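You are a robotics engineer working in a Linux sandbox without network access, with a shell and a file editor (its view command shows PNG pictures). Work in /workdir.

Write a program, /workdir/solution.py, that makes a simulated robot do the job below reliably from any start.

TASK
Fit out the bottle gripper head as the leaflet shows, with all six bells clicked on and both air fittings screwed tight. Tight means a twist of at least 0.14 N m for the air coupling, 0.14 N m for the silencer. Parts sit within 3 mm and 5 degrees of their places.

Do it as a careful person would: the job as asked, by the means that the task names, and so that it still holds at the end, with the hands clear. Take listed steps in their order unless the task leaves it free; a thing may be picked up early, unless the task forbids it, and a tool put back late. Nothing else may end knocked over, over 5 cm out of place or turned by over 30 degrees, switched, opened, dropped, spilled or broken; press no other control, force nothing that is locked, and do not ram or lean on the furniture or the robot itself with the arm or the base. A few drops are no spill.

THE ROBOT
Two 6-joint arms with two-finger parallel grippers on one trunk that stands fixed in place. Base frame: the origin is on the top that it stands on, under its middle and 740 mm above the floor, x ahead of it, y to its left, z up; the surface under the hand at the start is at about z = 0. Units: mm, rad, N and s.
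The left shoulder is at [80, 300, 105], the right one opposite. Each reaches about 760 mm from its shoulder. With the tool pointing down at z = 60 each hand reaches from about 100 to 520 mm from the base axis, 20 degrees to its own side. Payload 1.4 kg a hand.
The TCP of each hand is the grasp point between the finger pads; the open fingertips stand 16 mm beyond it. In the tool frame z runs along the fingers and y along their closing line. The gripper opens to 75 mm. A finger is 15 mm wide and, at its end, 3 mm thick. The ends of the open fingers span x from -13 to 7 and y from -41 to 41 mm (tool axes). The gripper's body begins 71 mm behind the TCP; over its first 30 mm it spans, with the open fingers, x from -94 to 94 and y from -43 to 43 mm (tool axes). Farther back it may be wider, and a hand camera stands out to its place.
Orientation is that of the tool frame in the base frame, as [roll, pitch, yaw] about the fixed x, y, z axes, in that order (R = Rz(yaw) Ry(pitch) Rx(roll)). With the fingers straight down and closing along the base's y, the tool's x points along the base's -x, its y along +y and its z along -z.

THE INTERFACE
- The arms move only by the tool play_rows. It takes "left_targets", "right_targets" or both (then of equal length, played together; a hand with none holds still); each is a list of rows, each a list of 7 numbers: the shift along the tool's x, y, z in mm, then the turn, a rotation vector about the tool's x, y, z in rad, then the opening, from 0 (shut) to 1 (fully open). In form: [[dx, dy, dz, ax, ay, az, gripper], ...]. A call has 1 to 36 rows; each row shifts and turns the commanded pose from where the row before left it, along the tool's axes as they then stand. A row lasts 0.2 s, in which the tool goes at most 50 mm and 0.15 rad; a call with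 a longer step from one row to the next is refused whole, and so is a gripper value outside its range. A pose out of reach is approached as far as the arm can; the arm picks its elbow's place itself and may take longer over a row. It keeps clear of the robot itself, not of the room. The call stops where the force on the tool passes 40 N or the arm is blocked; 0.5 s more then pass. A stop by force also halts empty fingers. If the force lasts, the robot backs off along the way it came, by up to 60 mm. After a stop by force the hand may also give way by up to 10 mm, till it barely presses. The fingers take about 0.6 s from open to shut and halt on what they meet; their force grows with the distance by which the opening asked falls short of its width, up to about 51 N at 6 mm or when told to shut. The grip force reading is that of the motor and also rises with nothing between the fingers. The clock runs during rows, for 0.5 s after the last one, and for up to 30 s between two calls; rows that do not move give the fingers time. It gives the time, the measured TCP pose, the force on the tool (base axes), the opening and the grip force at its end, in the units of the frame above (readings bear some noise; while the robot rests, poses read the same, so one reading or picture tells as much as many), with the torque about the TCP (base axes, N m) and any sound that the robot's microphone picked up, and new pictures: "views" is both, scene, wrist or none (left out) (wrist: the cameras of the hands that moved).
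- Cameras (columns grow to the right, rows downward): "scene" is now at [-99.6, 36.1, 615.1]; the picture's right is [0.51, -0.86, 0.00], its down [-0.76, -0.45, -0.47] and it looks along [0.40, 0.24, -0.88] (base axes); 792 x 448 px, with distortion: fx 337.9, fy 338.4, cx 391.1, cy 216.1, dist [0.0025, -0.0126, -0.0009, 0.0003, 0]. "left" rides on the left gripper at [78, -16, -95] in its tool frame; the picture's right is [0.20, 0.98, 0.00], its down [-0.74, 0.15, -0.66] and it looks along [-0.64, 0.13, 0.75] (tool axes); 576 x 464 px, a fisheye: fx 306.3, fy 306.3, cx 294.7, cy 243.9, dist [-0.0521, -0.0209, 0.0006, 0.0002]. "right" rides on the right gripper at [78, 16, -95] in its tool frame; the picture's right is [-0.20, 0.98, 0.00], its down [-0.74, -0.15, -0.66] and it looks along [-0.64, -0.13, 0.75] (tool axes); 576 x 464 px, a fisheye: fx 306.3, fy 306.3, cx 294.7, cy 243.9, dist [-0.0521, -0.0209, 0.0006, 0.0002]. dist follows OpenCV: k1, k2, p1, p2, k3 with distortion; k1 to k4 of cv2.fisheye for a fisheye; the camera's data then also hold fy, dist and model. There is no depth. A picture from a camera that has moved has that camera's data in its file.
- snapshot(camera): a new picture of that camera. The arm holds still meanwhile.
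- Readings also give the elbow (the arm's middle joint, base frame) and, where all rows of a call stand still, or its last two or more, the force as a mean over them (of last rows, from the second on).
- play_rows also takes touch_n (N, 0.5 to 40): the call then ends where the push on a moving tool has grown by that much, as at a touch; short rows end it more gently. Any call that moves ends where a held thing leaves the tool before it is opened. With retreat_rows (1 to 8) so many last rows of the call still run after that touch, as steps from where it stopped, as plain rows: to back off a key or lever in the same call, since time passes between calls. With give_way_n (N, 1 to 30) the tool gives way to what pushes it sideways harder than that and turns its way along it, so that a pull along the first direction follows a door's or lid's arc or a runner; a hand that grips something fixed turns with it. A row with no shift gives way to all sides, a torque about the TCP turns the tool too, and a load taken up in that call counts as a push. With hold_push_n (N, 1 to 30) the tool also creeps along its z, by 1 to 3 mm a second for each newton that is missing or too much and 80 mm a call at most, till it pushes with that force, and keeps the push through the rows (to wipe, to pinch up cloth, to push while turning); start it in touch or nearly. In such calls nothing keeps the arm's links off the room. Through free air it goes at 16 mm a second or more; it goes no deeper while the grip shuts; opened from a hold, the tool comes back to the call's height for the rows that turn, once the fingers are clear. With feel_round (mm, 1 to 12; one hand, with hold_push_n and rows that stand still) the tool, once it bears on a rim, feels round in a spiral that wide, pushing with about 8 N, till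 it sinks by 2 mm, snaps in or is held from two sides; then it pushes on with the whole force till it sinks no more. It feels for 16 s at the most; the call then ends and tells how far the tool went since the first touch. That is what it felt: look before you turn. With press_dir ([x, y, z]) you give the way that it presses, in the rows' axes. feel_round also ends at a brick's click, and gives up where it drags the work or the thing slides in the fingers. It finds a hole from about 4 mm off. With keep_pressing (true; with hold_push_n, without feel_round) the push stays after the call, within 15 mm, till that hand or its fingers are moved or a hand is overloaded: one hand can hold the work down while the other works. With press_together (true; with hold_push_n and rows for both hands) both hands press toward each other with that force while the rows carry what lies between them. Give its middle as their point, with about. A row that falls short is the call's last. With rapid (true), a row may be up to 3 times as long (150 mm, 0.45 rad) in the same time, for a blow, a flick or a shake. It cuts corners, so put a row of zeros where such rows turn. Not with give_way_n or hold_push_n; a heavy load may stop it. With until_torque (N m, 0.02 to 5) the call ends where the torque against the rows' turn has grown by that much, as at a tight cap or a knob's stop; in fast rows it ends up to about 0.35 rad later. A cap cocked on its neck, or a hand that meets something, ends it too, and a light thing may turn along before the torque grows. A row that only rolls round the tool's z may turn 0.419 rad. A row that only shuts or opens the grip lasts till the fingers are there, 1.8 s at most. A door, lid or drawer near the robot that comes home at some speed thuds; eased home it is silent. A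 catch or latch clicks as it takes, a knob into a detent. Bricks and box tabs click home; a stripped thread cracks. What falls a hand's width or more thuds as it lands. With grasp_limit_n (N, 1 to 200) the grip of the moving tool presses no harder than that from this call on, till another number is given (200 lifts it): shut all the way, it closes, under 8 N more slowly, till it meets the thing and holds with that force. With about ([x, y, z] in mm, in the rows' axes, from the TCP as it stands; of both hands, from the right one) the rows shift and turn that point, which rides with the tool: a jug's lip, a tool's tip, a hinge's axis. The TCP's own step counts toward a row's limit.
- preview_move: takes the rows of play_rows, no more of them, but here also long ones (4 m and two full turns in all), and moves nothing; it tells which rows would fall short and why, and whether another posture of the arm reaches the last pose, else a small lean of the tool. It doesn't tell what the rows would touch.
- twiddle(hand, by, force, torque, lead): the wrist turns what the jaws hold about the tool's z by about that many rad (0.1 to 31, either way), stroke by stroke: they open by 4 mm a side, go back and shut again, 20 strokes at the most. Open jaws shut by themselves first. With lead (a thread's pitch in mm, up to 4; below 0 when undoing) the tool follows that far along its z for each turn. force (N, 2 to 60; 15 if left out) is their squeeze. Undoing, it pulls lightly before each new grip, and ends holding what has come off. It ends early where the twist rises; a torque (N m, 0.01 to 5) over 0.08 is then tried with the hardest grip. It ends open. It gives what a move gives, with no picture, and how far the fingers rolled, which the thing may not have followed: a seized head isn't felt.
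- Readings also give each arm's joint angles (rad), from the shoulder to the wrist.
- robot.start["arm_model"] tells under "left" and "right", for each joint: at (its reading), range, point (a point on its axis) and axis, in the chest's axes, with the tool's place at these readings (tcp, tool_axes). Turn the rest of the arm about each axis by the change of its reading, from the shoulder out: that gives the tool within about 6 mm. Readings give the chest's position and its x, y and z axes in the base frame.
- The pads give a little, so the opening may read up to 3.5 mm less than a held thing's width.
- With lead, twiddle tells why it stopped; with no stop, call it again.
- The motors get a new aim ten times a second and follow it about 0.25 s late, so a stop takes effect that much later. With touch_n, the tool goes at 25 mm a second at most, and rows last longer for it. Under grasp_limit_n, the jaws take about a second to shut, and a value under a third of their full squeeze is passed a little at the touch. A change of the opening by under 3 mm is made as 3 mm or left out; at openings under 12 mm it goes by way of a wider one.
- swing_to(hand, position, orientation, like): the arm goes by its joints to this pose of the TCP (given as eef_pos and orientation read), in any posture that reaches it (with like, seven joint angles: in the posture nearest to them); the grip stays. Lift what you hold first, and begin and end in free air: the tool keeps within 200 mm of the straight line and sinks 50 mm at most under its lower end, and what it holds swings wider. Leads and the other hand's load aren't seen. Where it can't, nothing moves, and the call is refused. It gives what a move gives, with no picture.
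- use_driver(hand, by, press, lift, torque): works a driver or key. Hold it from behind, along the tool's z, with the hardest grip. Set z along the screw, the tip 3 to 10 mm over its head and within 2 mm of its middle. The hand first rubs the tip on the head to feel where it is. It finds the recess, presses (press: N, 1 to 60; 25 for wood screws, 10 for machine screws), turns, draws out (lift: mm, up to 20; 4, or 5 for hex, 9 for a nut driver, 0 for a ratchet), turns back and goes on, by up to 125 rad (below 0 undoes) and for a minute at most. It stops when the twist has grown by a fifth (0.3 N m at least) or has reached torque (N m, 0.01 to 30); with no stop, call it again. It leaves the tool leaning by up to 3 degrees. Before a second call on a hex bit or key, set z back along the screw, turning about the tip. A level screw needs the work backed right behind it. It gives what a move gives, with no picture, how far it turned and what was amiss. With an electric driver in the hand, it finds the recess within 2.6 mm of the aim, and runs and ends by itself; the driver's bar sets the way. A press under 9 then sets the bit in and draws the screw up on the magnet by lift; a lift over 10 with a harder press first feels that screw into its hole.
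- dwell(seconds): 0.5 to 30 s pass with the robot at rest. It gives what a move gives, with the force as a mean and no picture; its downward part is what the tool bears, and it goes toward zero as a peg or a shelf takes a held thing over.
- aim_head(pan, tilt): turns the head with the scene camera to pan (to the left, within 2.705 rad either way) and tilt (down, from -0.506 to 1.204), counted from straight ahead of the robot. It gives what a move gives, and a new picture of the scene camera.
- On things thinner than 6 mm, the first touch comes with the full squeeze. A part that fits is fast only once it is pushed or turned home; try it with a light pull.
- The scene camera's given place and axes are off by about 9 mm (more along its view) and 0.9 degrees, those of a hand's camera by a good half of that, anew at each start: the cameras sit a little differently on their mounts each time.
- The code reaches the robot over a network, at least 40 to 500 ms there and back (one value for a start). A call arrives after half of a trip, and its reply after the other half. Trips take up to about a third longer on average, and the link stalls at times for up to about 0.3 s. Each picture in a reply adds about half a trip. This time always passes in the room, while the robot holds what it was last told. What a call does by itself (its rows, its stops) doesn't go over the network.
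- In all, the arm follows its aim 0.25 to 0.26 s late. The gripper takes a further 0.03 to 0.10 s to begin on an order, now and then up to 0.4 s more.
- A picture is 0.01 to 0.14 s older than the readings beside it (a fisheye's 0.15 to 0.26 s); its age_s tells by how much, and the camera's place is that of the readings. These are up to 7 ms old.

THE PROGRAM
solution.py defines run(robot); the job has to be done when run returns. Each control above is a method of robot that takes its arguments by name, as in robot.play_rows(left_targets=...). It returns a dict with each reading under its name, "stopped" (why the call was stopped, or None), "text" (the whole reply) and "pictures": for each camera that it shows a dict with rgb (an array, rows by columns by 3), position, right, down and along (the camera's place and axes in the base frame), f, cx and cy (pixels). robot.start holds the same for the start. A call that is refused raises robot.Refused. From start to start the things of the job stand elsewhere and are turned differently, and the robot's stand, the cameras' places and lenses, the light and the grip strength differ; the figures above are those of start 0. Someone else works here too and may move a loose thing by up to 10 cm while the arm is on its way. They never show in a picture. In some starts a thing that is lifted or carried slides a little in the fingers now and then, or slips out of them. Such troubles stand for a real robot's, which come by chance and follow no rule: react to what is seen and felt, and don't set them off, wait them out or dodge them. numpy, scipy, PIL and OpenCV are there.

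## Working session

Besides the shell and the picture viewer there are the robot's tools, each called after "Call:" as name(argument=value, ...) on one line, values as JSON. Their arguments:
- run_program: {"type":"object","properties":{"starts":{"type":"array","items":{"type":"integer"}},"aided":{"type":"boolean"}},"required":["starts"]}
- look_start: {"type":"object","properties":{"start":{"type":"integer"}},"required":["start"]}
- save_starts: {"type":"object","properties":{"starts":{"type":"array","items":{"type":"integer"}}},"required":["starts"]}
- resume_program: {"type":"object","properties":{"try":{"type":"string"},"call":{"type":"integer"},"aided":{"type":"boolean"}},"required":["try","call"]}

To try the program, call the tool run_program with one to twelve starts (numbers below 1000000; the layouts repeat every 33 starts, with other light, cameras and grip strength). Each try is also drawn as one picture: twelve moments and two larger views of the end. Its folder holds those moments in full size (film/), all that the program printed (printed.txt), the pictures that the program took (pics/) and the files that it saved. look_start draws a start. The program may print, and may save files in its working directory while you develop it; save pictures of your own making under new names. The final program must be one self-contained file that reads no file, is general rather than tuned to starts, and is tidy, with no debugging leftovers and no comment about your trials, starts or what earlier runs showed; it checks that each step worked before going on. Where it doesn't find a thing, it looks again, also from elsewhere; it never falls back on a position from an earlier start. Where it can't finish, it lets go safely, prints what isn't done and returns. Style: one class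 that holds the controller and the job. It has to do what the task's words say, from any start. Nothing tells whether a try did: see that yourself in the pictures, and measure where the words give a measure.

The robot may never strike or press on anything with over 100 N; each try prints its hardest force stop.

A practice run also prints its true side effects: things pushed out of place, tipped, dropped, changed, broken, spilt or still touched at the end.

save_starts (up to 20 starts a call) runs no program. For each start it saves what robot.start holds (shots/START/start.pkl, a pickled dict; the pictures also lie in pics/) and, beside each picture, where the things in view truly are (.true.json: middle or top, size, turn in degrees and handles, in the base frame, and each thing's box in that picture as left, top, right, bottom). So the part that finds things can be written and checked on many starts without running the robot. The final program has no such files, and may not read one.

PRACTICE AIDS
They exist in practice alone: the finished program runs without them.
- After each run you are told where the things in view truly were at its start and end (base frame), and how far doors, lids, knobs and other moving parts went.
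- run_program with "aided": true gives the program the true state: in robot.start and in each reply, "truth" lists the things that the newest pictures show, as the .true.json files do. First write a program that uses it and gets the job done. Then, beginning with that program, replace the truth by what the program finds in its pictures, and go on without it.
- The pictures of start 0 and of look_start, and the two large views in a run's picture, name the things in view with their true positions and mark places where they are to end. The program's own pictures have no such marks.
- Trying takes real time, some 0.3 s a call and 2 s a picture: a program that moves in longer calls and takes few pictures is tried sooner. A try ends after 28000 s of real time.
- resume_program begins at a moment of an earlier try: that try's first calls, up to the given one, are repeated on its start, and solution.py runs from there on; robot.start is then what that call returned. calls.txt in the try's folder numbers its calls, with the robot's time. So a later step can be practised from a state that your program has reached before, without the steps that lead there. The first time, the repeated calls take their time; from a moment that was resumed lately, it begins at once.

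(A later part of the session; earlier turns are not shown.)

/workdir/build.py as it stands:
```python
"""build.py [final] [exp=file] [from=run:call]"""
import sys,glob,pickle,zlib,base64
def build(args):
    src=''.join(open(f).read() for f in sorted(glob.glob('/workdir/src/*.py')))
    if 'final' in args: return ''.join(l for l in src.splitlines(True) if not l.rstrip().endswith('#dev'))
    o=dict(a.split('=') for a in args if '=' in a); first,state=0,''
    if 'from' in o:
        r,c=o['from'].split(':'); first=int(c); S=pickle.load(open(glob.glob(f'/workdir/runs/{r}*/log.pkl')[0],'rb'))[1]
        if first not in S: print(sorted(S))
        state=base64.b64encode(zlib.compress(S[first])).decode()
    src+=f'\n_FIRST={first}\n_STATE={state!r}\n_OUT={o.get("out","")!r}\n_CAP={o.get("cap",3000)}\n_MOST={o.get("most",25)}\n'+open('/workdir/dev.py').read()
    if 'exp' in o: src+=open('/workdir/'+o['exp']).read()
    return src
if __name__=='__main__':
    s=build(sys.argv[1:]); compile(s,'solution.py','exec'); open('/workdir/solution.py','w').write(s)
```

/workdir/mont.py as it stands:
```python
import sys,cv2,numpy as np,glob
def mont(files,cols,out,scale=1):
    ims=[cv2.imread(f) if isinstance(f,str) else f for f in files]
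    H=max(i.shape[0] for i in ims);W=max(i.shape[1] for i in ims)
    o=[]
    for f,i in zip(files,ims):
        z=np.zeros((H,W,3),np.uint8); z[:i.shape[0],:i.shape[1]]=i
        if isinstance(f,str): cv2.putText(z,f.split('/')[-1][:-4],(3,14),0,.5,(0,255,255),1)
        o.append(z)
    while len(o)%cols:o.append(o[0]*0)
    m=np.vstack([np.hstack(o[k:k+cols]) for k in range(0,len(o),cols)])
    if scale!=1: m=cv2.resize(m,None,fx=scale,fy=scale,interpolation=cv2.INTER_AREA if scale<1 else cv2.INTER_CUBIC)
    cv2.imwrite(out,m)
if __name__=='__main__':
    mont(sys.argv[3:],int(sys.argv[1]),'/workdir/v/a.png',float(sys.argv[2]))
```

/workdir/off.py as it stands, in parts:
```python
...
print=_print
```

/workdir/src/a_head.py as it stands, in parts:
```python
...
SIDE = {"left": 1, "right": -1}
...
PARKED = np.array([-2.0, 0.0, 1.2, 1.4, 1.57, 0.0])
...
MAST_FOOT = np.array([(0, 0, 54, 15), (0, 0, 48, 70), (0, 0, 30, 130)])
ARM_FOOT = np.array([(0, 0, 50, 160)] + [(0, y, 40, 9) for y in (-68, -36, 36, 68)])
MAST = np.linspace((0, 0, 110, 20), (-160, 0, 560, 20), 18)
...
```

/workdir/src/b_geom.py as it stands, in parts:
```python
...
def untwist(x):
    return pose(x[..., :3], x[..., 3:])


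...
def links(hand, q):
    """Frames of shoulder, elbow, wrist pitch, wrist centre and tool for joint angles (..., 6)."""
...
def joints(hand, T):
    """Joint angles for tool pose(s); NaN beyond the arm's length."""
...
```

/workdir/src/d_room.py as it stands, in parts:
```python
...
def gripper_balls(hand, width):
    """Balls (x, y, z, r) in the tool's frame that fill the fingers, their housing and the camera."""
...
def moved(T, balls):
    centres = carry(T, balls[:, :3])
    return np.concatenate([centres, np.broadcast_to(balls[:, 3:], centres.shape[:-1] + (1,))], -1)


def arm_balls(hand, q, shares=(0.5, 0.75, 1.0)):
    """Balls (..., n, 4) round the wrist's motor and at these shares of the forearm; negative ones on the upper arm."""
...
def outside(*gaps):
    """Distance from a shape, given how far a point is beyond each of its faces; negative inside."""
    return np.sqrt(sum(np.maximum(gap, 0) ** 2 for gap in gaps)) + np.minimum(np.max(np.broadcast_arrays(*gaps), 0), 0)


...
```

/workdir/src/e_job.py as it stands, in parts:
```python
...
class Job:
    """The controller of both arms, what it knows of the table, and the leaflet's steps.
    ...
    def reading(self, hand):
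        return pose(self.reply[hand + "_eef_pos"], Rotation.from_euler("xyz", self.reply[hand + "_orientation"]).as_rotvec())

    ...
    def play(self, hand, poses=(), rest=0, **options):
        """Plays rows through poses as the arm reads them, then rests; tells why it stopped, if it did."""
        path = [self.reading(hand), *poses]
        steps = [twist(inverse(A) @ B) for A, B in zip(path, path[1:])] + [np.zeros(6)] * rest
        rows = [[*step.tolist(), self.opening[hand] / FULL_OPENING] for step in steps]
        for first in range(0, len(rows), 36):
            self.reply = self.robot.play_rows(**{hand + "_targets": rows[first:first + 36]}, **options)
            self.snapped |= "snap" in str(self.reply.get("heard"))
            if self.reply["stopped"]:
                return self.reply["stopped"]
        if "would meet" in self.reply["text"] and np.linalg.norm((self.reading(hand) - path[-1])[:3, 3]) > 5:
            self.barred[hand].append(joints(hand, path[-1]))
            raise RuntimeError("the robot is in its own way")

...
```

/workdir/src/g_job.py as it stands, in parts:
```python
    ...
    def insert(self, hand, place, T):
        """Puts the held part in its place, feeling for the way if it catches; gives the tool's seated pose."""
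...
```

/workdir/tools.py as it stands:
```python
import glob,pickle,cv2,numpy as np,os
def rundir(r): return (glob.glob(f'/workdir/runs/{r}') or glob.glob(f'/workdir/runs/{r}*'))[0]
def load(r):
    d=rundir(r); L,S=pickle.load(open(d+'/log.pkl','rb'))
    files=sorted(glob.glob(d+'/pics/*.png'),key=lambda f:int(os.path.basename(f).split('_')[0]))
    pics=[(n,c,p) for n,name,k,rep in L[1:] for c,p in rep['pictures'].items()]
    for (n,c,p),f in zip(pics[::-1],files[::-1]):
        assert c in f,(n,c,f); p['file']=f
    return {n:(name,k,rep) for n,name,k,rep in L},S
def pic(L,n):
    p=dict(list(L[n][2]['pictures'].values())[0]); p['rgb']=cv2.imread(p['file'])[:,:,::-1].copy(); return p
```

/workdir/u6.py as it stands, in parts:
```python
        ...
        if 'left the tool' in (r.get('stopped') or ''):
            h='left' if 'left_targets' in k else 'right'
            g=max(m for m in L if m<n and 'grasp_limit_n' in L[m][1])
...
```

```bash
cd /workdir && grep -n '' runs/022_start28/say.txt | awk -F'[][]' '$2>=270 && $2<=302' | cut -c1-220; cat dev.py; cat off.py; cat /tmp/k4.py
```

```text
113:[270]   plate [-0.47 -0.08 -0.33]
114:[270]   held [0.95, 0.96] [ 0.05 -0.15  0.12 -0.34 -0.26  0.21]
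115:[272]    over off [-0.6 -0.9 -2.6] [-0.7  0.  -0.1] F [0.9, 1.7, -0.1] Mz -0.01 w 4.0 50.3  
116:[273]    lower off [ 1.1  0.4 19.8] [ 0.1 -0.1  0.2] F [-1.8, -2.1, -1.5] Mz 0.01 w 4.0 50.0  T
117:[274]    lower off [ 0.9  1.3 20.2] [ 0.5 -0.3  0.2] F [-0.9, -1.8, -1.3] Mz 0.02 w 4.0 49.3  T
118:[275] .098]
125:[275]    felt off [ 2.1  1.1 17.4] [ 1.8 -0.3 -0.4] F [-1.1, -3.4, 7.2] Mz 0.03 w 4.0 50.1  
126:[277]   plate [ 1.06 -0.64 -0.06]
127:[277]   held [0.9, 0.95] [-0.11  0.24 -0.45 -0.57 -0.28  0.32]
128:[279]    over off [-0.4 -0.9  1.1] [-0.5  0.  -0. ] F [-1.5, -2.6, -2.0] Mz 0.01 w 4.0 50.0  
129:[280]    lower off [-1.  -0.  19.3] [-0.1 -0.1  0.1] F [-0.5, -1.2, -1.2] Mz -0.01 w 4.0 50.3  T
130:[281]    lower off [-1.  -0.3 17.6] [-0.2 -0.   0.1] F [-1.0, -3.3, -0.5] Mz 0.0 w 4.0 49.6  T
131:[282]    lower off [-0.9 -0.4 17.5] [-0.2  0.   0. ] F [-0.7, -2.0, -0.3] Mz 0.05 w 4.0 49.9  T
132:[283] stopped: stopped in row 4 (right hand): it sank and bears again, or is held from two sides; the commanded pose is now the measured one
133:[283] went since the first touch: [-0.1, 0.0, -16.4]
138:[283]    felt off [-0.8 -1.   0.8] [-0.2  0.1  0.1] F [-0.6, -1.7, 3.1] Mz -0.01 w 4.0 50.4  T
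139:[283]   COCKING 2.370794304561954 8.725484333571673
140:[287] !! Trying again: a pose is out of reach
141:[292] search [167. 145.  20.] 2.0 {'sleeve': 1}
142:[293] search [412. 144.  20.] 2.0 {'sleeve': 1}
143:[296] search [302.  93.  70.] 2.0 {'sleeve': 1}
144:[298]   tumbled sleeve None (np.float64(0.8433734939759037), array([260.71, 132.21,  48.09]), np.float64(10.883230931324126))
145:[300]   sits (0.81, array([ 1.14,  0.65,  8.84, -5.07,  4.78, -0.01]))
146:[300] !! Trying again: a cocked sleeve is out of reach


# ================= development hooks =================
import pickle as _pk, time as _tm, base64 as _b64, zlib as _zl, os as _os, traceback as _tb
np.set_printoptions(precision=2, suppress=True, linewidth=190)
_LOG = []
_N = [_FIRST]
_VIEW = [None]
_FITS = []
_MISHAPS = [0]
def say(*a):
    print(f'[{_N[0]}]', *a, flush=True)
def _flush():
    v = _VIEW[0]
    if v is not None and _FITS:
        im = cv2.resize(np.clip(v.rgb, 0, 255).astype(np.uint8)[:, :, ::-1], None, fx=2, fy=2, interpolation=cv2.INTER_CUBIC)
        for uv, hits, score in _FITS:
            if score < .45: continue
            for u, h in zip(uv, hits):
                cv2.circle(im, tuple(np.rint((u + .5) * 2 - .5).astype(int).tolist()), 1, (0, 255, 0) if h else (255, 0, 255), -1)
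            cv2.putText(im, '%.2f' % score, tuple((uv.mean(0) * 2).astype(int).tolist()), 0, .5, (255, 255, 0), 1)
        cv2.imwrite(f'{_OUT}fit{v.n:04d}.jpg', im, [1, 80])
    _FITS.clear()
_develop = develop
def develop(p):
    _flush(); v = _develop(p); v.n = _N[0]; _VIEW[0] = v; return v
_locate = locate
def locate(view, *a):
    f = _locate(view, *a)
    if f is not None: _FITS.append((f.uv, f.hits, f.score))
    return f
class Spy:
    def __init__(s, r): s.r = r; s.start = r.start; s.Refused = r.Refused; s.keep('start', {}, r.start)
    def keep(s, name, k, rep):
        d = {a: b for a, b in rep.items() if a != 'pictures'}
        d['pictures'] = {c: {a: b for a, b in p.items() if a != 'rgb'} for c, p in (rep.get('pictures') or {}).items()}
        _LOG.append((_N[0], name, k, d))
    def __getattr__(s, name):
        def f(**k):
            _N[0] += 1
            if _LOG[-1][3]['time'] > _CAP or _MISHAPS[0] > _MOST: raise KeyError('cap')
            rep = getattr(s.r, name)(**k); s.keep(name, k, rep)
            if rep.get('stopped') and 'changed by as much' not in rep['stopped']: say('stopped:', rep['stopped'][:150])
            if rep.get('heard') and rep['heard']!='snap': say('heard:', rep['heard'])
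            return rep
        return f
_STATES = {}
def checkpoint(job):
    _STATES[_N[0]] = _pk.dumps({k: v for k, v in job.__dict__.items() if k not in ('robot', 'reply')})
def run(robot):
    job = Job(Spy(robot)); t = _tm.process_time(); t0 = _tm.time()
    if _STATE: job.__dict__.update(_pk.loads(_zl.decompress(_b64.b64decode(_STATE)))); Job.find_workplace = lambda s: None
    try:
        (globals().get('experiment') or Job.work)(job)
    except Exception:
        print(_tb.format_exc())
    finally:
        _flush()
        _pk.dump((_LOG, _STATES), open(_OUT + 'log.pkl', 'wb'))
        say('cpu %.0f wall %.0f sim %.0f' % (_tm.process_time() - t, _tm.time() - t0, job.reply['time']))
def things(job):
    for k in PART: say(k,[(*t.pose[:3,3].round().astype(int).tolist(),int(np.degrees(tilt(t.pose))),int(t.distance)) for t in job.things if t.kind==k])
def arms(job,h):
    e=job.errors[h]; s=np.sqrt(np.diag(job.doubt[h])); k=np.r_[[57.3]*6,1,1,1,[57.3]*3,1,1,1,[57.3]*7]
    say(h,e*k,'\n   +-',s*k)
def rep(job,h,T,tag=''):
    r=job.reply; t=job.tool(h)
    say('  ',tag,'off',(t[:3,3]-T[:3,3]).round(1),np.degrees(twist(t@inverse(T))[3:]).round(1),'F',r[h+'_wrist_force'],'Mz',r[h+'_torque'][2],'w',r[h+'_width'],r[h+'_finger_force'],r.get('heard') or '','T' if r['stopped'] else '')
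_out = open(_OUT + 'say.txt', 'w')
_print = print
def say(*a):
    _print(f'[{_N[0]}]', *a, file=_out, flush=True)
def print(*a):
    say('!!', *a); _MISHAPS[0] += 1
    if 'again' not in str(a[0]): _print(f'[{_N[0]}]', _MISHAPS[0] - 1, 'mishaps;', *[str(x)[-200:] for x in a], flush=True)
"""offline: exec the dev build, rebuild views from a run"""
import build,pickle,sys
exec(build.build(['out=/tmp/']))
from tools import *
from mont import mont
def job_at(L,S,n):
    class R: start=L[n][2]; Refused=ValueError
    job=Job(R); job.__dict__.update(pickle.loads(S[max(k for k in S if k<=n)])); return job
def view_at(L,S,n):
    job=job_at(L,S,n); h=list(L[n][2]['pictures'])[0]; v=_develop(pic(L,n)); v.n=n; v.hand=h; v.angles=job.angles(h)
    v.pose=job.tool(h)@camera_mount(h,job.errors[h]); cover_gripper(v,job.tool(h),job.reply[h+'_width']); return job,v
def draw(v,fits,k=2,half=None):
    im=cv2.resize(np.clip(v.rgb,0,255).astype(np.uint8)[:,:,::-1],None,fx=k,fy=k,interpolation=cv2.INTER_CUBIC)
    for f in fits:
        if f is None: continue
        for u,h in zip(f.uv,f.hits): cv2.circle(im,tuple(np.rint((u+.5)*k-.5).astype(int).tolist()),1,(0,255,0) if h else (255,0,255),-1)
    if half:
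        c=(fits[0].uv.min(0)+fits[0].uv.max(0))/2*k; im=cv2.getRectSubPix(im,(2*half,2*half),tuple(c.tolist()))
    return im
print=_print
import os; os.chdir('/workdir'); import sys; sys.path.insert(0,'/workdir')
exec(open('p1.py').read().split("if __name__")[0])
for r in sys.argv[1:]:
    L,S=load(r); job=job_at(L,S,min(S)); job.working=None; print(r,*virtual(job),flush=True)
```

```bash
cd /workdir && cat runs/022_start7/say.txt | awk -F'[][]' '$2>=410 && $2<=566' | cut -c1-260 | head -70; cat u4.py
```

```text
[410]    over off [ 0.7 -0.   0.7] [ 0.1 -0.2 -0. ] F [1.5, 0.0, 1.0] Mz -0.01 w 52.4 60.4  
[411]    lower off [-0.9  0.1  5.1] [-0.  -0.   0.1] F [1.7, 0.6, -0.3] Mz 0.03 w 52.4 60.3  
[412]    press off [ 0.4 -0.7 -5. ] [ 0.2 -0.2  0. ] F [0.5, 1.2, 10.2] Mz 0.05 w 52.4 59.8  
[413]    press off [ 0.3 -1.1 -5.8] [ 0.4 -0.4 -0.1] F [0.6, -0.3, 13.0] Mz 0.0 w 52.4 59.7  
[414]    press off [-0.  -1.  -6.5] [ 0.5 -0.6 -0. ] F [-0.1, -0.2, 17.5] Mz 0.02 w 52.4 60.1  
[415]    press off [ 0.5 -0.7 -8. ] [ 0.8 -0.6 -0.1] F [-0.1, -0.7, 23.2] Mz -0.02 w 52.4 59.7 snap 
[416]    eased off [ 1.  -0.5 -6. ] [ 0.6 -0.5 -0.1] F [-3.6, -0.4, 2.4] Mz -0.04 w 52.4 59.5  
[419]   sits (0.86, array([-0.59,  0.08,  0.16, -0.05,  0.13,  0.  ]))
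[419] bell right cost -7.9 [ 42. 142.   2.] 0 -> [-41.26 -82.52   0.  ] lean 20 t 568.8
[423]   pick (1.0, array([-2.08,  0.13, -0.24]))
[423]   grooves [3.68 0.66]
[424] !! Trying again: the robot is in its own way
[430] bell right cost -7.6 [182. 184.   1.] 0 -> [-41.26 -82.52   0.  ] lean 20 t 584.6
[433]   pick (0.89, array([ 1.62, -1.47,  0.48]))
[433]   grooves [31.43  0.66]
[436]   grip 52.9 60.3 [ 0.32 -0.38  0.16]
[441]   plate [0.18 0.43 0.39]
[441]   held [0.78, 0.81] [-0.63  0.04 -0.88 -0.2  -0.22  0.07]
[441]   grooves [25.04  0.74]
[444]    over off [-0.4 -0.5 -1.2] [ 0.2 -0.2  0.1] F [-0.7, -1.1, -1.3] Mz 0.0 w 52.9 59.9  
[445]    lower off [0.3 0.8 4.8] [ 0.   0.2 -0.1] F [-0.9, 0.0, -0.7] Mz 0.0 w 52.9 59.6  
[446]    press off [-0.8 -0.1 -4.9] [-0.1 -0.  -0. ] F [-0.9, 0.5, 9.6] Mz 0.0 w 52.9 60.1  
[447]    press off [-1.  -0.5 -5.7] [-0.2 -0.3 -0.1] F [-3.1, 0.0, 13.4] Mz -0.03 w 52.9 60.3  
[448]    press off [-0.8 -0.4 -7. ] [-0.2 -0.3 -0.1] F [-2.3, -1.8, 18.0] Mz 0.09 w 52.9 59.6 snap 
[449]    eased off [-0.6 -0.6 -5.9] [-0.1 -0.  -0. ] F [-3.8, -0.5, 3.7] Mz 0.08 w 52.9 59.8  
[452]   sits (0.92, array([ 0.03,  0.09,  0.11, -0.12, -0.02, -0.  ]))
[452] bell right cost -5.0 [-88. -64.   0.] 0 -> [-41.26   0.     0.  ] lean 11 t 614.9
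[456]   pick (0.83, array([0.57, 0.93, 1.74]))
[456]   grooves [1.44 0.49]
[459]   grip 51.6 59.5 [-0.49 -0.42  0.95]
[464]   plate [ 0.11 -0.13  0.08]
[464]   held [0.76, 0.77] [-0.1  -0.14 -0.32  0.29  0.2   0.06]
[464]   grooves [1.96 0.43]
[466]    over off [ 0.3 -0.1  1.9] [-0.2 -0.1  0. ] F [-0.1, 0.4, -0.7] Mz 0.0 w 51.6 60.2  
[467]    lower off [ 0.2 -0.8  4.9] [-0.2 -0.3  0. ] F [0.3, -0.7, 0.7] Mz 0.02 w 51.6 59.2  
[468]    press off [ 0.5 -0.7 -4.4] [-0.4 -0.3  0.1] F [-0.2, 2.3, 8.7] Mz -0.01 w 51.6 59.9  
[469]    press off [ 0.3 -0.6 -6.2] [-0.5 -0.5  0.3] F [-0.4, 4.4, 15.1] Mz -0.14 w 51.6 60.7 snap 
[470]    eased off [ 0.8 -0.8 -5.3] [-0.4 -0.4  0.4] F [0.2, 1.2, 2.3] Mz -0.08 w 51.6 60.1  
[473]   sits (0.87, array([-0.06, -0.23, -0.12,  0.08,  0.04,  0.  ]))
[487] bell left cost -4.9 [ 41. 143.   1.] 0 -> [-41.26  82.52   0.  ] lean 29 t 690.0
[490]   pick (0.98, array([-1.67,  1.7 ,  0.11]))
[490]   grooves [54.53  0.65]
[491] !! Trying again: the robot is in its own way
[497] bell left cost -0.6 [ 40. 144.   1.] 0 -> [-41.26  82.52   0.  ] lean 29 t 703.4
[500]   pick (0.98, array([ 0.26, -0.35,  0.32]))
[500]   grooves [34.48  1.57]
[501] !! Trying again: the robot is in its own way
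[507] bell left cost 4.6 [ 40. 144.   1.] 0 -> [-41.26  82.52   0.  ] lean 29 t 716.4
[510]   pick (1.0, array([ 0.5 ,  1.27, -0.99]))
[510]   grooves [33.59  1.34]
[511] !! Trying again: the robot is in its own way
[518] bell right cost 10.8 [ 40. 145.   0.] 0 -> [-41.26  82.52   0.  ] lean 20 t 737.4
[522]   pick (0.92, array([-0.58, -1.93,  1.8 ]))
[522]   grooves [17.37  1.03]
[523] !! Trying again: the robot is in its own way
[529] bell right cost 15.0 [ 40. 143.   2.] 0 -> [-41.26  82.52   0.  ] lean 9 t 759.1
[532]   pick (0.96, array([ 0.35, -0.8 , -0.72]))
[532]   grooves [5.64 0.52]
[533] !! Trying again: the robot is in its own way
[539] bell right cost 19.3 [ 40. 143.   1.] 0 -> [-41.26  82.52   0.  ] lean 0 t 774.0
[542]   pick (0.94, array([-2.21, -0.29,  0.03]))
[542]   grooves [0.71 0.2 ]
[543] !! Trying again: the robot is in its own way
[549] bell right cost 23.5 [ 38. 142.   1.] 0 -> [-41.26  82.52   0.  ] lean 9 t 794.7
[552]   pick (0.91, array([0.35, 0.29, 0.19]))
[552]   grooves [1.41 0.4 ]
[553] !! Trying again: the robot is in its own way
[559] bell right cost 27.9 [ 38. 143.   1.] 0 -> [-41.26  82.52   0.  ] lean 29 t 808.9
[562]   pick (0.97, array([ 3.54,  1.13, -0.17]))
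[562]   grooves [14.21  1.13]
exec(open('off.py').read())
good,bad=pickle.load(open('selfcol.pkl','rb')); h='left'
def gaps(q):
    T=links(h,q)[-1]; b=np.concatenate([moved(T,gripper_balls(h,45)),arm_balls(h,q)],-2); n=len(gripper_balls(h,45))
    p,r=b[...,:3],b[...,3]
    def balls(B,sl=slice(None)): return (np.linalg.norm(p[:,sl,None]-B[...,:3],axis=-1)-B[...,3]-r[:,sl,None]).min((1,2))
    def posts(P): return np.min([(outside(np.hypot(p[...,0]-x,p[...,1]-y)-rad,p[...,2]-top)-r).min(1) for x,y,rad,top in P],0)
    up=arm_balls(h,q,(-1,-.75,-.5,-.25))[:,None,:4]
    return dict(mast=balls(MAST)-8,mfoot=posts(MAST_FOOT),own=posts(ARM_FOOT+[60,300,0,0]),oth=posts(ARM_FOOT+[60,-300,0,0]),otharm=balls(arm_balls('right',PARKED,(-1,-.7,-.35,0,.35)))-8,upper=balls(up,slice(0,n)),q2=(2.45-q[:,2])*100)
G,B=gaps(good[::3]),gaps(bad)
K=list(G); Bm=np.array([B[k] for k in K]); Gm=np.array([G[k] for k in K])
for i,k in enumerate(K):
    own=Bm.argmin(0)==i
    print(k,own.sum(),'bad pct',np.percentile(Bm[i][own],[5,50,80,95,100]) if own.any() else '', 'good low',np.percentile(Gm[i],[0,.1,1,3]))
for m in (0,3,10,15,20): print(m,(Bm.min(0)>m).mean(),(Gm.min(0)<m).mean())
for q,b in zip(bad[Bm.min(0)>8],Bm.T[Bm.min(0)>8]): print(q,b.round())
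```

```bash
cd /workdir && cat > /tmp/a1.py <<'E'
import os; os.chdir('/workdir'); import sys; sys.path.insert(0,'/workdir')
exec(open('off.py').read())
def gaps(h,q,w):
    q=q[None]
    T=links(h,q)[-1]; g=gripper_balls(h,w); b=np.concatenate([moved(T,g),arm_balls(h,q)],-2); n=len(g)
    p,r=b[...,:3],b[...,3]; s=SIDE[h]; o='left' if h=='right' else 'right'
    def balls(B,sl=slice(None)):
        d=(np.linalg.norm(p[:,sl,None]-B[...,:3],axis=-1)-B[...,3]-r[:,sl,None])[0]; return round(d.min()),int(np.unravel_index(d.argmin(),d.shape)[0])
    def posts(P):
        d=np.array([(outside(np.hypot(p[...,0]-x,p[...,1]-y)-rad,p[...,2]-top)-r)[0] for x,y,rad,top in P]); i=np.unravel_index(d.argmin(),d.shape); return round(d.min()),int(i[0]),int(i[1])
    up=arm_balls(h,q,(-1,-.75,-.5,-.25))[:,None,:4]
    return dict(mast=balls(MAST),mfoot=posts(MAST_FOOT),own=posts(ARM_FOOT+[60,300*s,0,0]),oth=posts(ARM_FOOT+[60,-300*s,0,0]),otharm=balls(arm_balls(o,PARKED,(-1,-.7,-.35,0,.35))),upper=balls(up,slice(0,n)))
for run in ('022_start7','022_start29','022_start30'):
    L,S=load(run)
    for n in sorted(L):
        name,k,d=L[n][:3] if len(L[n])==3 else L[n][-3:]
        if 'would meet' in d.get('text',''):
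            h='left' if 'left_targets' in k else 'right'
            t=d['text']; i=t.index('would meet')
            class R: start=d; Refused=ValueError
            j=Job(R); 
            class R0: start=L[n-1][2]; Refused=ValueError
            j0=Job(R0); T=j0.reading(h)
            for row in k[h+'_targets']: T=T@untwist(np.array(row[:6]))
            print(run,n,h,len(k[h+'_targets']),t[max(0,i-110):i+90].replace('\n',' | '))
            print('   at',j.reading(h)[:3,3].round(),'goal',T[:3,3].round(),'q',joints(h,T).round(2),'w',d[h+'_width'])
            print('   ',gaps(h,joints(h,T),d[h+'_width']))
print(len(gripper_balls('left',45)))
E
python3 /tmp/a1.py 2>&1 | cut -c1-260
```

```text
022_start7 424 right 5 elbow: [50.0, -139.9, 329.0] | right hand out of reach, approached as far as the arm can: row 5 (row 5: the arm would meet the robot's body; short by 6.0 mm and 0.0 rad) | right joints allow a turn about 
   at [ 23. 174.  75.] goal [ 23. 174.  69.] q [ 1.63  0.56  1.34  0.81  1.41 -0.41] w 71.4
    {'mast': (46, 77), 'mfoot': (40, 2, 72), 'own': (238, 0, 77), 'oth': (6, 0, 53), 'otharm': (33, 53), 'upper': (214, 72)}
022_start7 491 left 3 t_elbow: [99.1, 454.1, 298.9] | left hand out of reach, approached as far as the arm can: row 1 (row 1: the arm would meet the robot's body; short by 11.0 mm and 0.017 rad) | right_eef_pos: [-72.3, -583.8
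   at [ 62. 174.  76.] goal [ 59. 171.  48.] q [ 1.83 -0.74  2.6   1.06  1.98  1.  ] w 71.0
    {'mast': (88, 80), 'mfoot': (76, 2, 53), 'own': (19, 0, 71), 'oth': (309, 4, 53), 'otharm': (367, 53), 'upper': (7, 71)}
022_start7 501 left 3 t_elbow: [98.0, 431.0, 318.1] | left hand out of reach, approached as far as the arm can: row 1 (row 1: the arm would meet the robot's body; short by 8.0 mm and 0.0 rad) | right_eef_pos: [-72.3, -583.8, 2
   at [ 63. 171.  77.] goal [ 60. 170.  49.] q [ 1.87 -0.63  2.55  1.14  2.04  1.33] w 71.3
    {'mast': (74, 80), 'mfoot': (78, 1, 47), 'own': (18, 0, 58), 'oth': (309, 4, 53), 'otharm': (363, 80), 'upper': (5, 58)}
022_start7 511 left 3 t_elbow: [91.9, 474.9, 279.0] | left hand out of reach, approached as far as the arm can: row 2 (row 2: the arm would meet the robot's body; short by 7.0 mm and 0.0 rad) | right_eef_pos: [-72.2, -583.8, 2
   at [ 59. 172.  61.] goal [ 59. 172.  46.] q [ 1.75 -0.85  2.64  0.99  1.87  0.66] w 71.5
    {'mast': (86, 53), 'mfoot': (75, 2, 53), 'own': (14, 0, 72), 'oth': (314, 4, 53), 'otharm': (372, 53), 'upper': (6, 71)}
022_start7 523 right 3 elbow: [52.0, -126.2, 319.1] | right hand out of reach, approached as far as the arm can: row 3 (row 3: the arm would meet the robot's body; short by 4.0 mm and 0.0 rad) | right joints allow a turn about 
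   at [ 24. 172.  77.] goal [ 25. 175.  69.] q [ 1.61  0.63  1.22  0.99  1.27 -0.95] w 70.5
    {'mast': (48, 77), 'mfoot': (76, 1, 58), 'own': (250, 0, 77), 'oth': (21, 0, 55), 'otharm': (29, 80), 'upper': (229, 76)}
022_start7 533 right 6 elbow: [40.1, -100.1, 297.9] | right hand out of reach, approached as far as the arm can: row 6 (row 6: the arm would meet the robot's body; short by 9.0 mm and 0.0 rad) | right joints allow a turn about 
   at [ 24. 173.  77.] goal [ 23. 176.  66.] q [ 1.67  0.75  1.01  1.17  1.43 -0.92] w 70.6
    {'mast': (29, 77), 'mfoot': (79, 1, 50), 'own': (266, 0, 77), 'oth': (21, 0, 55), 'otharm': (22, 80), 'upper': (211, 72)}
022_start7 543 right 6 elbow: [63.1, -114.7, 311.0] | right hand out of reach, approached as far as the arm can: row 6 (row 6: the arm would meet the robot's body; short by 4.0 mm and 0.0 rad) | right joints allow a turn about 
   at [ 24. 173.  74.] goal [ 23. 177.  67.] q [1.56 0.68 1.15 1.2  1.57 1.84] w 71.0
    {'mast': (62, 77), 'mfoot': (75, 1, 47), 'own': (256, 0, 77), 'oth': (24, 0, 58), 'otharm': (35, 80), 'upper': (218, 76)}
022_start7 553 right 6 elbow: [49.9, -105.0, 301.8] | right hand out of reach, approached as far as the arm can: row 6 (row 6: the arm would meet the robot's body; short by 7.0 mm and 0.0 rad) | right joints allow a turn about 
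   at [ 21. 174.  73.] goal [ 21. 178.  67.] q [1.62 0.74 1.03 1.32 1.73 1.91] w 70.7
    {'mast': (44, 77), 'mfoot': (77, 1, 47), 'own': (265, 0, 77), 'oth': (24, 0, 58), 'otharm': (27, 80), 'upper': (216, 76)}
022_start7 563 right 3 elbow: [56.8, -172.9, 345.9] | right hand out of reach, approached as far as the arm can: row 3 (row 3: the arm would meet the robot's body; short by 5.0 mm and 0.0 rad) | right joints allow a turn about 
   at [ 27. 172.  77.] goal [ 27. 172.  72.] q [ 1.59  0.42  1.59  0.55  1.33 -0.42] w 71.0
    {'mast': (51, 72), 'mfoot': (36, 1, 72), 'own': (213, 0, 77), 'oth': (19, 0, 53), 'otharm': (44, 53), 'upper': (234, 76)}
022_start7 564 right 1 elbow: [56.8, -172.9, 345.9] | right hand out of reach, approached as far as the arm can: row 1 (row 1: the arm would meet the robot's body; short by 11.0 mm and 0.0 rad) | right joints allow a turn about
   at [ 27. 172.  77.] goal [ 27. 172.  66.] q [ 1.59  0.43  1.61  0.53  1.33 -0.42] w 71.0
    {'mast': (51, 78), 'mfoot': (33, 1, 72), 'own': (211, 0, 77), 'oth': (18, 0, 53), 'otharm': (45, 53), 'upper': (234, 76)}
022_start29 128 right 3 lbow: [-73.9, -286.9, 319.0] | right hand out of reach, approached as far as the arm can: row 2 (row 2: the arm would meet the robot's body; short by 14.0 mm and 0.0 rad) | right joints allow a turn about
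   at [ 162. -322.   65.] goal [ 163. -321.   42.] q [-0.09 -0.61  2.56  1.13  1.44 -0.85] w 30.4
    {'mast': (256, 77), 'mfoot': (263, 1, 52), 'own': (13, 0, 71), 'oth': (463, 1, 52), 'otharm': (528, 77), 'upper': (2, 71)}
022_start29 143 right 3 lbow: [-86.2, -267.9, 307.0] | right hand out of reach, approached as far as the arm can: row 1 (row 1: the arm would meet the robot's body; short by 4.0 mm and 0.0 rad) | right joints allow a turn about 
   at [ 160. -321.   68.] goal [ 160. -321.   43.] q [-0.22 -0.69  2.58  1.13  1.37 -0.84] w 23.2
    {'mast': (246, 77), 'mfoot': (271, 2, 77), 'own': (6, 0, 72), 'oth': (478, 1, 52), 'otharm': (524, 77), 'upper': (-4, 71)}
022_start29 151 right 8 elbow: [27.0, -188.8, 331.1] | right hand out of reach, approached as far as the arm can: row 8 (row 8: the arm would meet the robot's body; short by 11.0 mm and 0.14 rad) | right joints allow a turn abou
   at [ 177. -318.   91.] goal [ 165. -319.   82.] q [-1.21 -0.5   2.53  1.4   1.21  0.95] w 23.8
    {'mast': (275, 77), 'mfoot': (292, 0, 5), 'own': (2, 0, 69), 'oth': (506, 1, 5), 'otharm': (544, 77), 'upper': (0, 55)}
022_start29 165 right 1 lbow: [-57.1, -299.1, 330.1] | right hand out of reach, approached as far as the arm can: row 1 (row 1: the arm would meet the robot's body; short by 8.0 mm and 0.0 rad) | right joints allow a turn about 
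   at [ 152. -326.   47.] goal [ 151. -325.   55.] q [-0.01 -0.56  2.5   1.22  1.55 -0.7 ] w 12.6
    {'mast': (262, 77), 'mfoot': (265, 1, 62), 'own': (4, 0, 72), 'oth': (467, 1, 62), 'otharm': (529, 77), 'upper': (5, 71)}
022_start29 504 right 1 elbow: [81.9, -112.9, 309.0] | right hand out of reach, approached as far as the arm can: row 1 (row 1: the arm would meet the robot's body; short by 9.0 mm and 0.0 rad) | right joints allow a turn about 
   at [120. 171.  38.] goal [118. 172.  30.] q [1.45 0.7  1.25 0.87 1.65 0.27] w 44.2
    {'mast': (57, 72), 'mfoot': (37, 1, 72), 'own': (250, 0, 77), 'oth': (18, 0, 52), 'otharm': (42, 80), 'upper': (213, 72)}
022_start29 515 right 1 elbow: [76.0, -143.9, 331.1] | right hand out of reach, approached as far as the arm can: row 1 (row 1: the arm would meet the robot's body; short by 4.0 mm and 0.0 rad) | right joints allow a turn about 
   at [120. 171.  32.] goal [117. 172.  28.] q [1.47 0.55 1.54 0.57 1.7  0.27] w 45.1
    {'mast': (52, 72), 'mfoot': (19, 1, 72), 'own': (221, 0, 77), 'oth': (18, 1, 0), 'otharm': (51, 52), 'upper': (236, 76)}
022_start29 516 right 1 elbow: [76.0, -143.9, 331.1] | right hand out of reach, approached as far as the arm can: row 1 (row 1: the arm would meet the robot's body; short by 5.0 mm and 0.017 rad) | right joints allow a turn abou
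   at [120. 171.  32.] goal [117. 172.  28.] q [1.47 0.55 1.54 0.57 1.7  0.27] w 45.1
    {'mast': (52, 72), 'mfoot': (19, 1, 72), 'own': (221, 0, 77), 'oth': (18, 1, 0), 'otharm': (51, 52), 'upper': (236, 76)}
022_start29 517 right 1 elbow: [76.0, -143.9, 331.1] | right hand out of reach, approached as far as the arm can: row 1 (row 1: the arm would meet the robot's body; short by 5.0 mm and 0.017 rad) | right joints allow a turn abou
   at [120. 171.  32.] goal [117. 172.  28.] q [1.47 0.55 1.54 0.57 1.7  0.27] w 45.1
    {'mast': (52, 72), 'mfoot': (19, 1, 72), 'own': (221, 0, 77), 'oth': (18, 1, 0), 'otharm': (51, 52), 'upper': (236, 76)}
022_start29 518 right 1 elbow: [76.0, -143.9, 331.1] | right hand out of reach, approached as far as the arm can: row 1 (row 1: the arm would meet the robot's body; short by 5.0 mm and 0.017 rad) | right joints allow a turn abou
   at [120. 171.  32.] goal [117. 172.  28.] q [1.47 0.55 1.54 0.57 1.7  0.27] w 45.1
    {'mast': (52, 72), 'mfoot': (19, 1, 72), 'own': (221, 0, 77), 'oth': (18, 1, 0), 'otharm': (51, 52), 'upper': (236, 76)}
022_start29 519 right 1 elbow: [76.0, -143.9, 331.1] | right hand out of reach, approached as far as the arm can: row 1 (row 1: the arm would meet the robot's body; short by 5.0 mm and 0.017 rad) | right joints allow a turn abou
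   at [120. 171.  32.] goal [117. 172.  28.] q [1.47 0.55 1.54 0.57 1.7  0.27] w 45.1
    {'mast': (52, 72), 'mfoot': (19, 1, 72), 'own': (221, 0, 77), 'oth': (18, 1, 0), 'otharm': (51, 52), 'upper': (236, 76)}
022_start30 480 left 5 _elbow: [-46.1, 207.8, 314.0] | left hand out of reach, approached as far as the arm can: row 1 (row 1: the arm would meet the robot's body; short by 8.0 mm and 0.0 rad) | right_eef_pos: [-68.7, -588.1, 2
   at [142. 366.  77.] goal [143. 371.  26.] q [-0.73 -0.62  2.62  1.05  1.76  0.9 ] w 44.8
    {'mast': (249, 77), 'mfoot': (254, 1, 72), 'own': (14, 0, 71), 'oth': (464, 4, 72), 'otharm': (522, 77), 'upper': (-1, 71)}
77
```

```bash
cd /workdir && grep -l selfcol *.py; cat u3.py | head -40; python3 u4.py | cut -c1-200 | head -50
```

```text
u3.py
u4.py
u5.py
exec(open('off.py').read())
import re
out=pickle.load(open('runs/019_start5/prev.pkl','rb'))+pickle.load(open('runs/019_start8/prev.pkl','rb'))
good=[];bad=[];import collections;why=collections.Counter()
for h,qs,r in out:
    m=re.search(r'short: row (\d+).*?\(row \d+: (.*?); short by ([\d.]+) mm and ([\d.]+)',r['text'])
    if not m: good+=list(qs); continue
    k=int(m[1])-1; good+=list(qs[:k]); why[m[2]]+=1
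    if 'body' in m[2]: bad.append(qs[k])
print(why); good=np.array(good);bad=np.array(bad); print(len(good),len(bad))
pickle.dump((good,bad),open('selfcol.pkl','wb'))
h='left'
def moving(q):
    up,fo,pi,wr,to=links(h,q); P={}
    for t in (0,.25,.5,.75,1): P['fore%.2f'%t]=(fo[:,:3,3]*(1-t)+pi[:,:3,3]*t)
    for x in (-55,-28,0,28): 
        for z in (-37,0,40): P[f'wr{x},{z}']=(wr@[x,0,z,1])[:,:3]
    for x in (-80,-44,0,40,80):
        for y in (-30,0,30):
            for z in (-130,-100,-80,-40,0): P[f'to{x},{y},{z}']=(to@[x,y,z,1])[:,:3]
    return P,up,fo
def seg(p,a,b):
    a=np.asarray(a,float);b=np.asarray(b,float);d=b-a;t=(((p-a)*d).sum(-1)/(d*d).sum(-1)).clip(0,1);return np.linalg.norm(p-a-t[...,None]*d,axis=-1)
ou,of,op,ow,ot=links('right',PARKED)
def feats(q):
    P,up,fo=moving(q);F={}
    fixed={'mast0':((0,0,0),(0,0,70)),'mast1':((0,0,0),(0,0,130)),'mast2':((0,0,110),(-160,0,560)),'own':((60,300,0),(60,300,105)),'own2':((60,300,0),(60,300,60)),'upper':(up[:,:3,3],fo[:,:3,3]),'oth':((60,-300,0),(60,-300,105)),'othup':(ou[:3,3],of[:3,3]),'othfo':(of[:3,3],op[:3,3])}
    for k,p in P.items():
        for n,(a,b) in fixed.items():
            if n=='upper' and k in('fore0.00','fore0.25'): continue
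            F[k,n]=seg(p,a,b)
    F['q2','']=-q[:,2]*100
    return F
G,B=feats(good),feats(bad); left=np.ones(len(bad),bool)
for it in range(16):
    k=max(G,key=lambda k:(left&(B[k]<np.sort(G[k])[5])).sum()); th=np.sort(G[k])[5]; c=left&(B[k]<th)
    print(k,round(th,1),c.sum(),bad[c].mean(0).round(2)); left&=~c
print(left.sum())
mast 394 bad pct [-28.1   -9.12   0.03   7.2   13.08] good low [-25.63 -11.83  -2.73   7.8 ]
mfoot 27 bad pct [-9.53 -3.54  1.74  7.77 24.81] good low [-10.54  -3.49  12.68  34.13]
own 52 bad pct [-22.15 -11.62  -1.48  10.36  18.35] good low [-20.48 -10.78   7.75  23.17]
oth 8 bad pct [-17.33   4.91  13.26  26.53  31.05] good low [-13.49   0.17  44.67  78.64]
otharm 5 bad pct [ 5.42 13.21 20.94 25.57 27.12] good low [-12.27  -0.84  35.45  71.8 ]
upper 82 bad pct [-21.2  -11.98  -2.08   5.65  12.97] good low [-14.71  -8.23   4.83  17.54]
q2 78 bad pct [-24.89  -2.89   5.11   8.82  14.32] good low [-35.93 -24.01  -6.55   4.62]
0 0.2306501547987616 0.04496124031007752
3 0.15479876160990713 0.06060606060606061
10 0.03560371517027864 0.10049330514446793
15 0.009287925696594427 0.14066243833685693
20 0.0046439628482972135 0.18224101479915433
[ 0.81 -0.72  2.36  1.35  1.73  0.8 ] [166. 169.  11. 400. 418.  10.   9.]
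[ 0.78 -0.68  2.29  1.43  1.7   1.19] [126. 134.  13. 384. 406.  18.  16.]
[ 1.27 -0.13  2.31  1.23  1.38  0.41] [ 79.  61.  35. 271. 286.  41.  14.]
[ 1.67  0.7   1.14  0.94  1.38 -0.46] [ 22.  49. 257.  14.  13. 207. 131.]
[1.48 0.41 1.85 0.08 1.86 0.27] [ 59.  32. 185.  31.  60. 238.  60.]
[ 2.27 -0.14  1.31  1.36  1.51 -0.27] [ 11. 180. 184. 365. 338. 107. 114.]
[ 2.26 -0.68  2.34  1.41  1.39 -1.28] [102. 137.  10. 390. 404.  11.  11.]
[ 2.28 -0.18  1.35  1.39  1.62 -0.17] [  8. 168. 175. 361. 333.  98. 110.]
[ 2.26 -0.27  1.58  1.09  1.5  -0.07] [  9. 165. 158. 361. 331. 128.  87.]
[ 2.68 -0.62  2.26  1.45  1.66  1.06] [151. 168.  18. 424. 458.  19.  19.]
[ 0.58 -0.7   2.34  1.37  1.55 -0.91] [201. 196.  11. 412. 450.  13.  11.]
[ 1.01 -0.29  2.31  1.48  1.83 -0.61] [159. 155.  20. 340. 354.  14.  14.]
[1.43 0.34 1.57 1.36 1.44 0.3 ] [ 12.   8. 173. 138. 132. 107.  88.]
[ 1.67 -0.35  2.37  1.25  1.5   0.49] [ 35.  60.  34. 290. 301.  26.   8.]
[ 1.58  0.62  1.24  1.05  1.24 -0.93] [ 51.  76. 248.  35.  27. 223. 121.]
[ 2.3  -0.13  1.43  1.37  1.55  0.35] [ 13. 164. 183. 365. 334. 119. 102.]
[ 2.29 -0.2   1.47  1.35  1.65 -0.28] [ 13. 144. 160. 349. 335.  99.  98.]
[ 2.21 -0.13  2.36  1.19  1.85 -0.58] [ 45.  51.  29. 306. 344.  31.   9.]
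[ 1.85 -0.36  1.89  1.2   1.02 -0.88] [ 10.  78. 108. 322. 286. 108.  56.]
[ 2.28 -0.14  1.35  1.4   1.52  0.29] [ 10. 175. 189. 374. 331. 113. 110.]
[ 2.26 -0.15  1.4   1.38  1.48  0.31] [ 10. 172. 186. 369. 332. 115. 105.]
[ 2.29  0.02  1.66  1.36  1.78 -0.53] [ 11.  49. 151. 297. 318. 100.  79.]
[ 2.28 -0.24  1.47  1.21  1.56 -0.02] [  8. 173. 168. 367. 333. 122.  98.]
[ 2.31 -0.1   1.4   1.38  1.61 -0.06] [ 11. 149. 168. 360. 333.  97. 105.]
[ 0.93 -0.21  2.37  1.2   1.36  0.44] [128. 114.  33. 312. 354.  38.   8.]
[ 1.   -0.31  2.32  1.39  1.73 -0.52] [152. 145.  26. 340. 353.  13.  13.]
[ 0.51 -0.38  2.3   1.42  1.7  -0.58] [225. 213.  25. 415. 453.  13.  15.]
[1.51 0.51 1.53 0.61 1.89 0.53] [ 41.  25. 221.  35.  54. 234.  92.]
[ 2.29 -0.17  1.39  1.39  1.56  0.05] [ 12. 165. 171. 375. 335.  99. 106.]
[ 2.23 -0.18  1.32  1.4   1.48 -0.28] [  9. 178. 180. 368. 337. 100. 113.]
[ 2.31 -0.14  1.32  1.37  1.57  0.07] [ 12. 182. 184. 380. 336. 106. 113.]
[ 1.43  0.49  1.52  0.47  1.51 -0.08] [ 79.  65. 221.  18.  38. 242.  93.]
[1.52 0.75 1.02 1.29 1.9  1.3 ] [ 68. 105. 266.  42.  19. 219. 143.]
[ 0.85 -0.27  2.28  1.44  1.75 -0.4 ] [179. 169.  23. 365. 378.   8.  17.]
[ 2.19 -0.26  1.66  1.31  1.57 -0.24] [  8. 105. 126. 344. 325.  84.  79.]
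[ 2.27 -0.62  2.36  1.37  1.55  1.04] [ 93. 130.  13. 385. 397.  12.   9.]
[ 2.25 -0.22  1.46  1.36  1.6  -0.31] [ 10. 147. 160. 351. 333.  98.  99.]
```

```bash
cd /workdir && grep -l preview *.py; cat p1.py | head -70
```

```text
x8.py
import os; os.environ['OMP_NUM_THREADS']=os.environ['OPENBLAS_NUM_THREADS']='1'
exec(open('off.py').read())
import time
def virtual(job,verbose=False):
    out=[]; t=time.time(); n=0; slow=0
    for kind in PART:
        k=0
        while job.open_places(kind):
            t1=time.time(); p=job.plan(kind); slow=max(slow,time.time()-t1); k+=1; n+=1
            if p is None or k>12:
                out.append(f'STUCK {kind} {[t.pose[:3,3].round().tolist() for t in job.things if t.kind==kind]}'); 
                job.things=[t for t in job.things if t.kind!=kind]
                if kind in LAYERS: job.stages=[LAYERS.index(kind)+1]*6
                else: job.fitted.append(kind)
                break
            job.working=p.hand; th=p.thing; job.things=[t for t in job.things if t is not th]
            lean=int(np.degrees(np.arccos(-p.grip[2,2])))
            if p.place is None:
                rest=p.goal@inverse(p.grip)@th.pose
                if tilt(rest)<.7: rest=pose(rest[:3,3]*[1,1,0])
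                job.things.append(Record(kind=th.kind,pose=rest,distance=300,tries=0))
                if verbose or th.kind in LAYERS or p.cost>30: out.append(f'{th.kind[:2]}{p.hand[0]}{th.pose[:2,3].astype(int).tolist()}>{rest[:2,3].astype(int).tolist()}{"" if standing(rest) else "ly"} l{lean} c{p.cost:.0f}')
            else:
                if kind in PORTS: job.fitted.append(kind)
                else: job.stages[[s is p.place for s in SOCKETS].index(True)]+=1
                if verbose or p.cost>12: out.append(f'{kind[:2]}{p.hand[0]}{th.pose[:2,3].astype(int).tolist()} l{lean} c{p.cost:.0f}')
    return n,round(time.time()-t),round(slow,1),'; '.join(out)
if __name__=='__main__':
  for s in sys.argv[1:]:
    L,S=load(f'015_start{s}'); job=job_at(L,S,max(L)); print(s,*virtual(job),flush=True)
```

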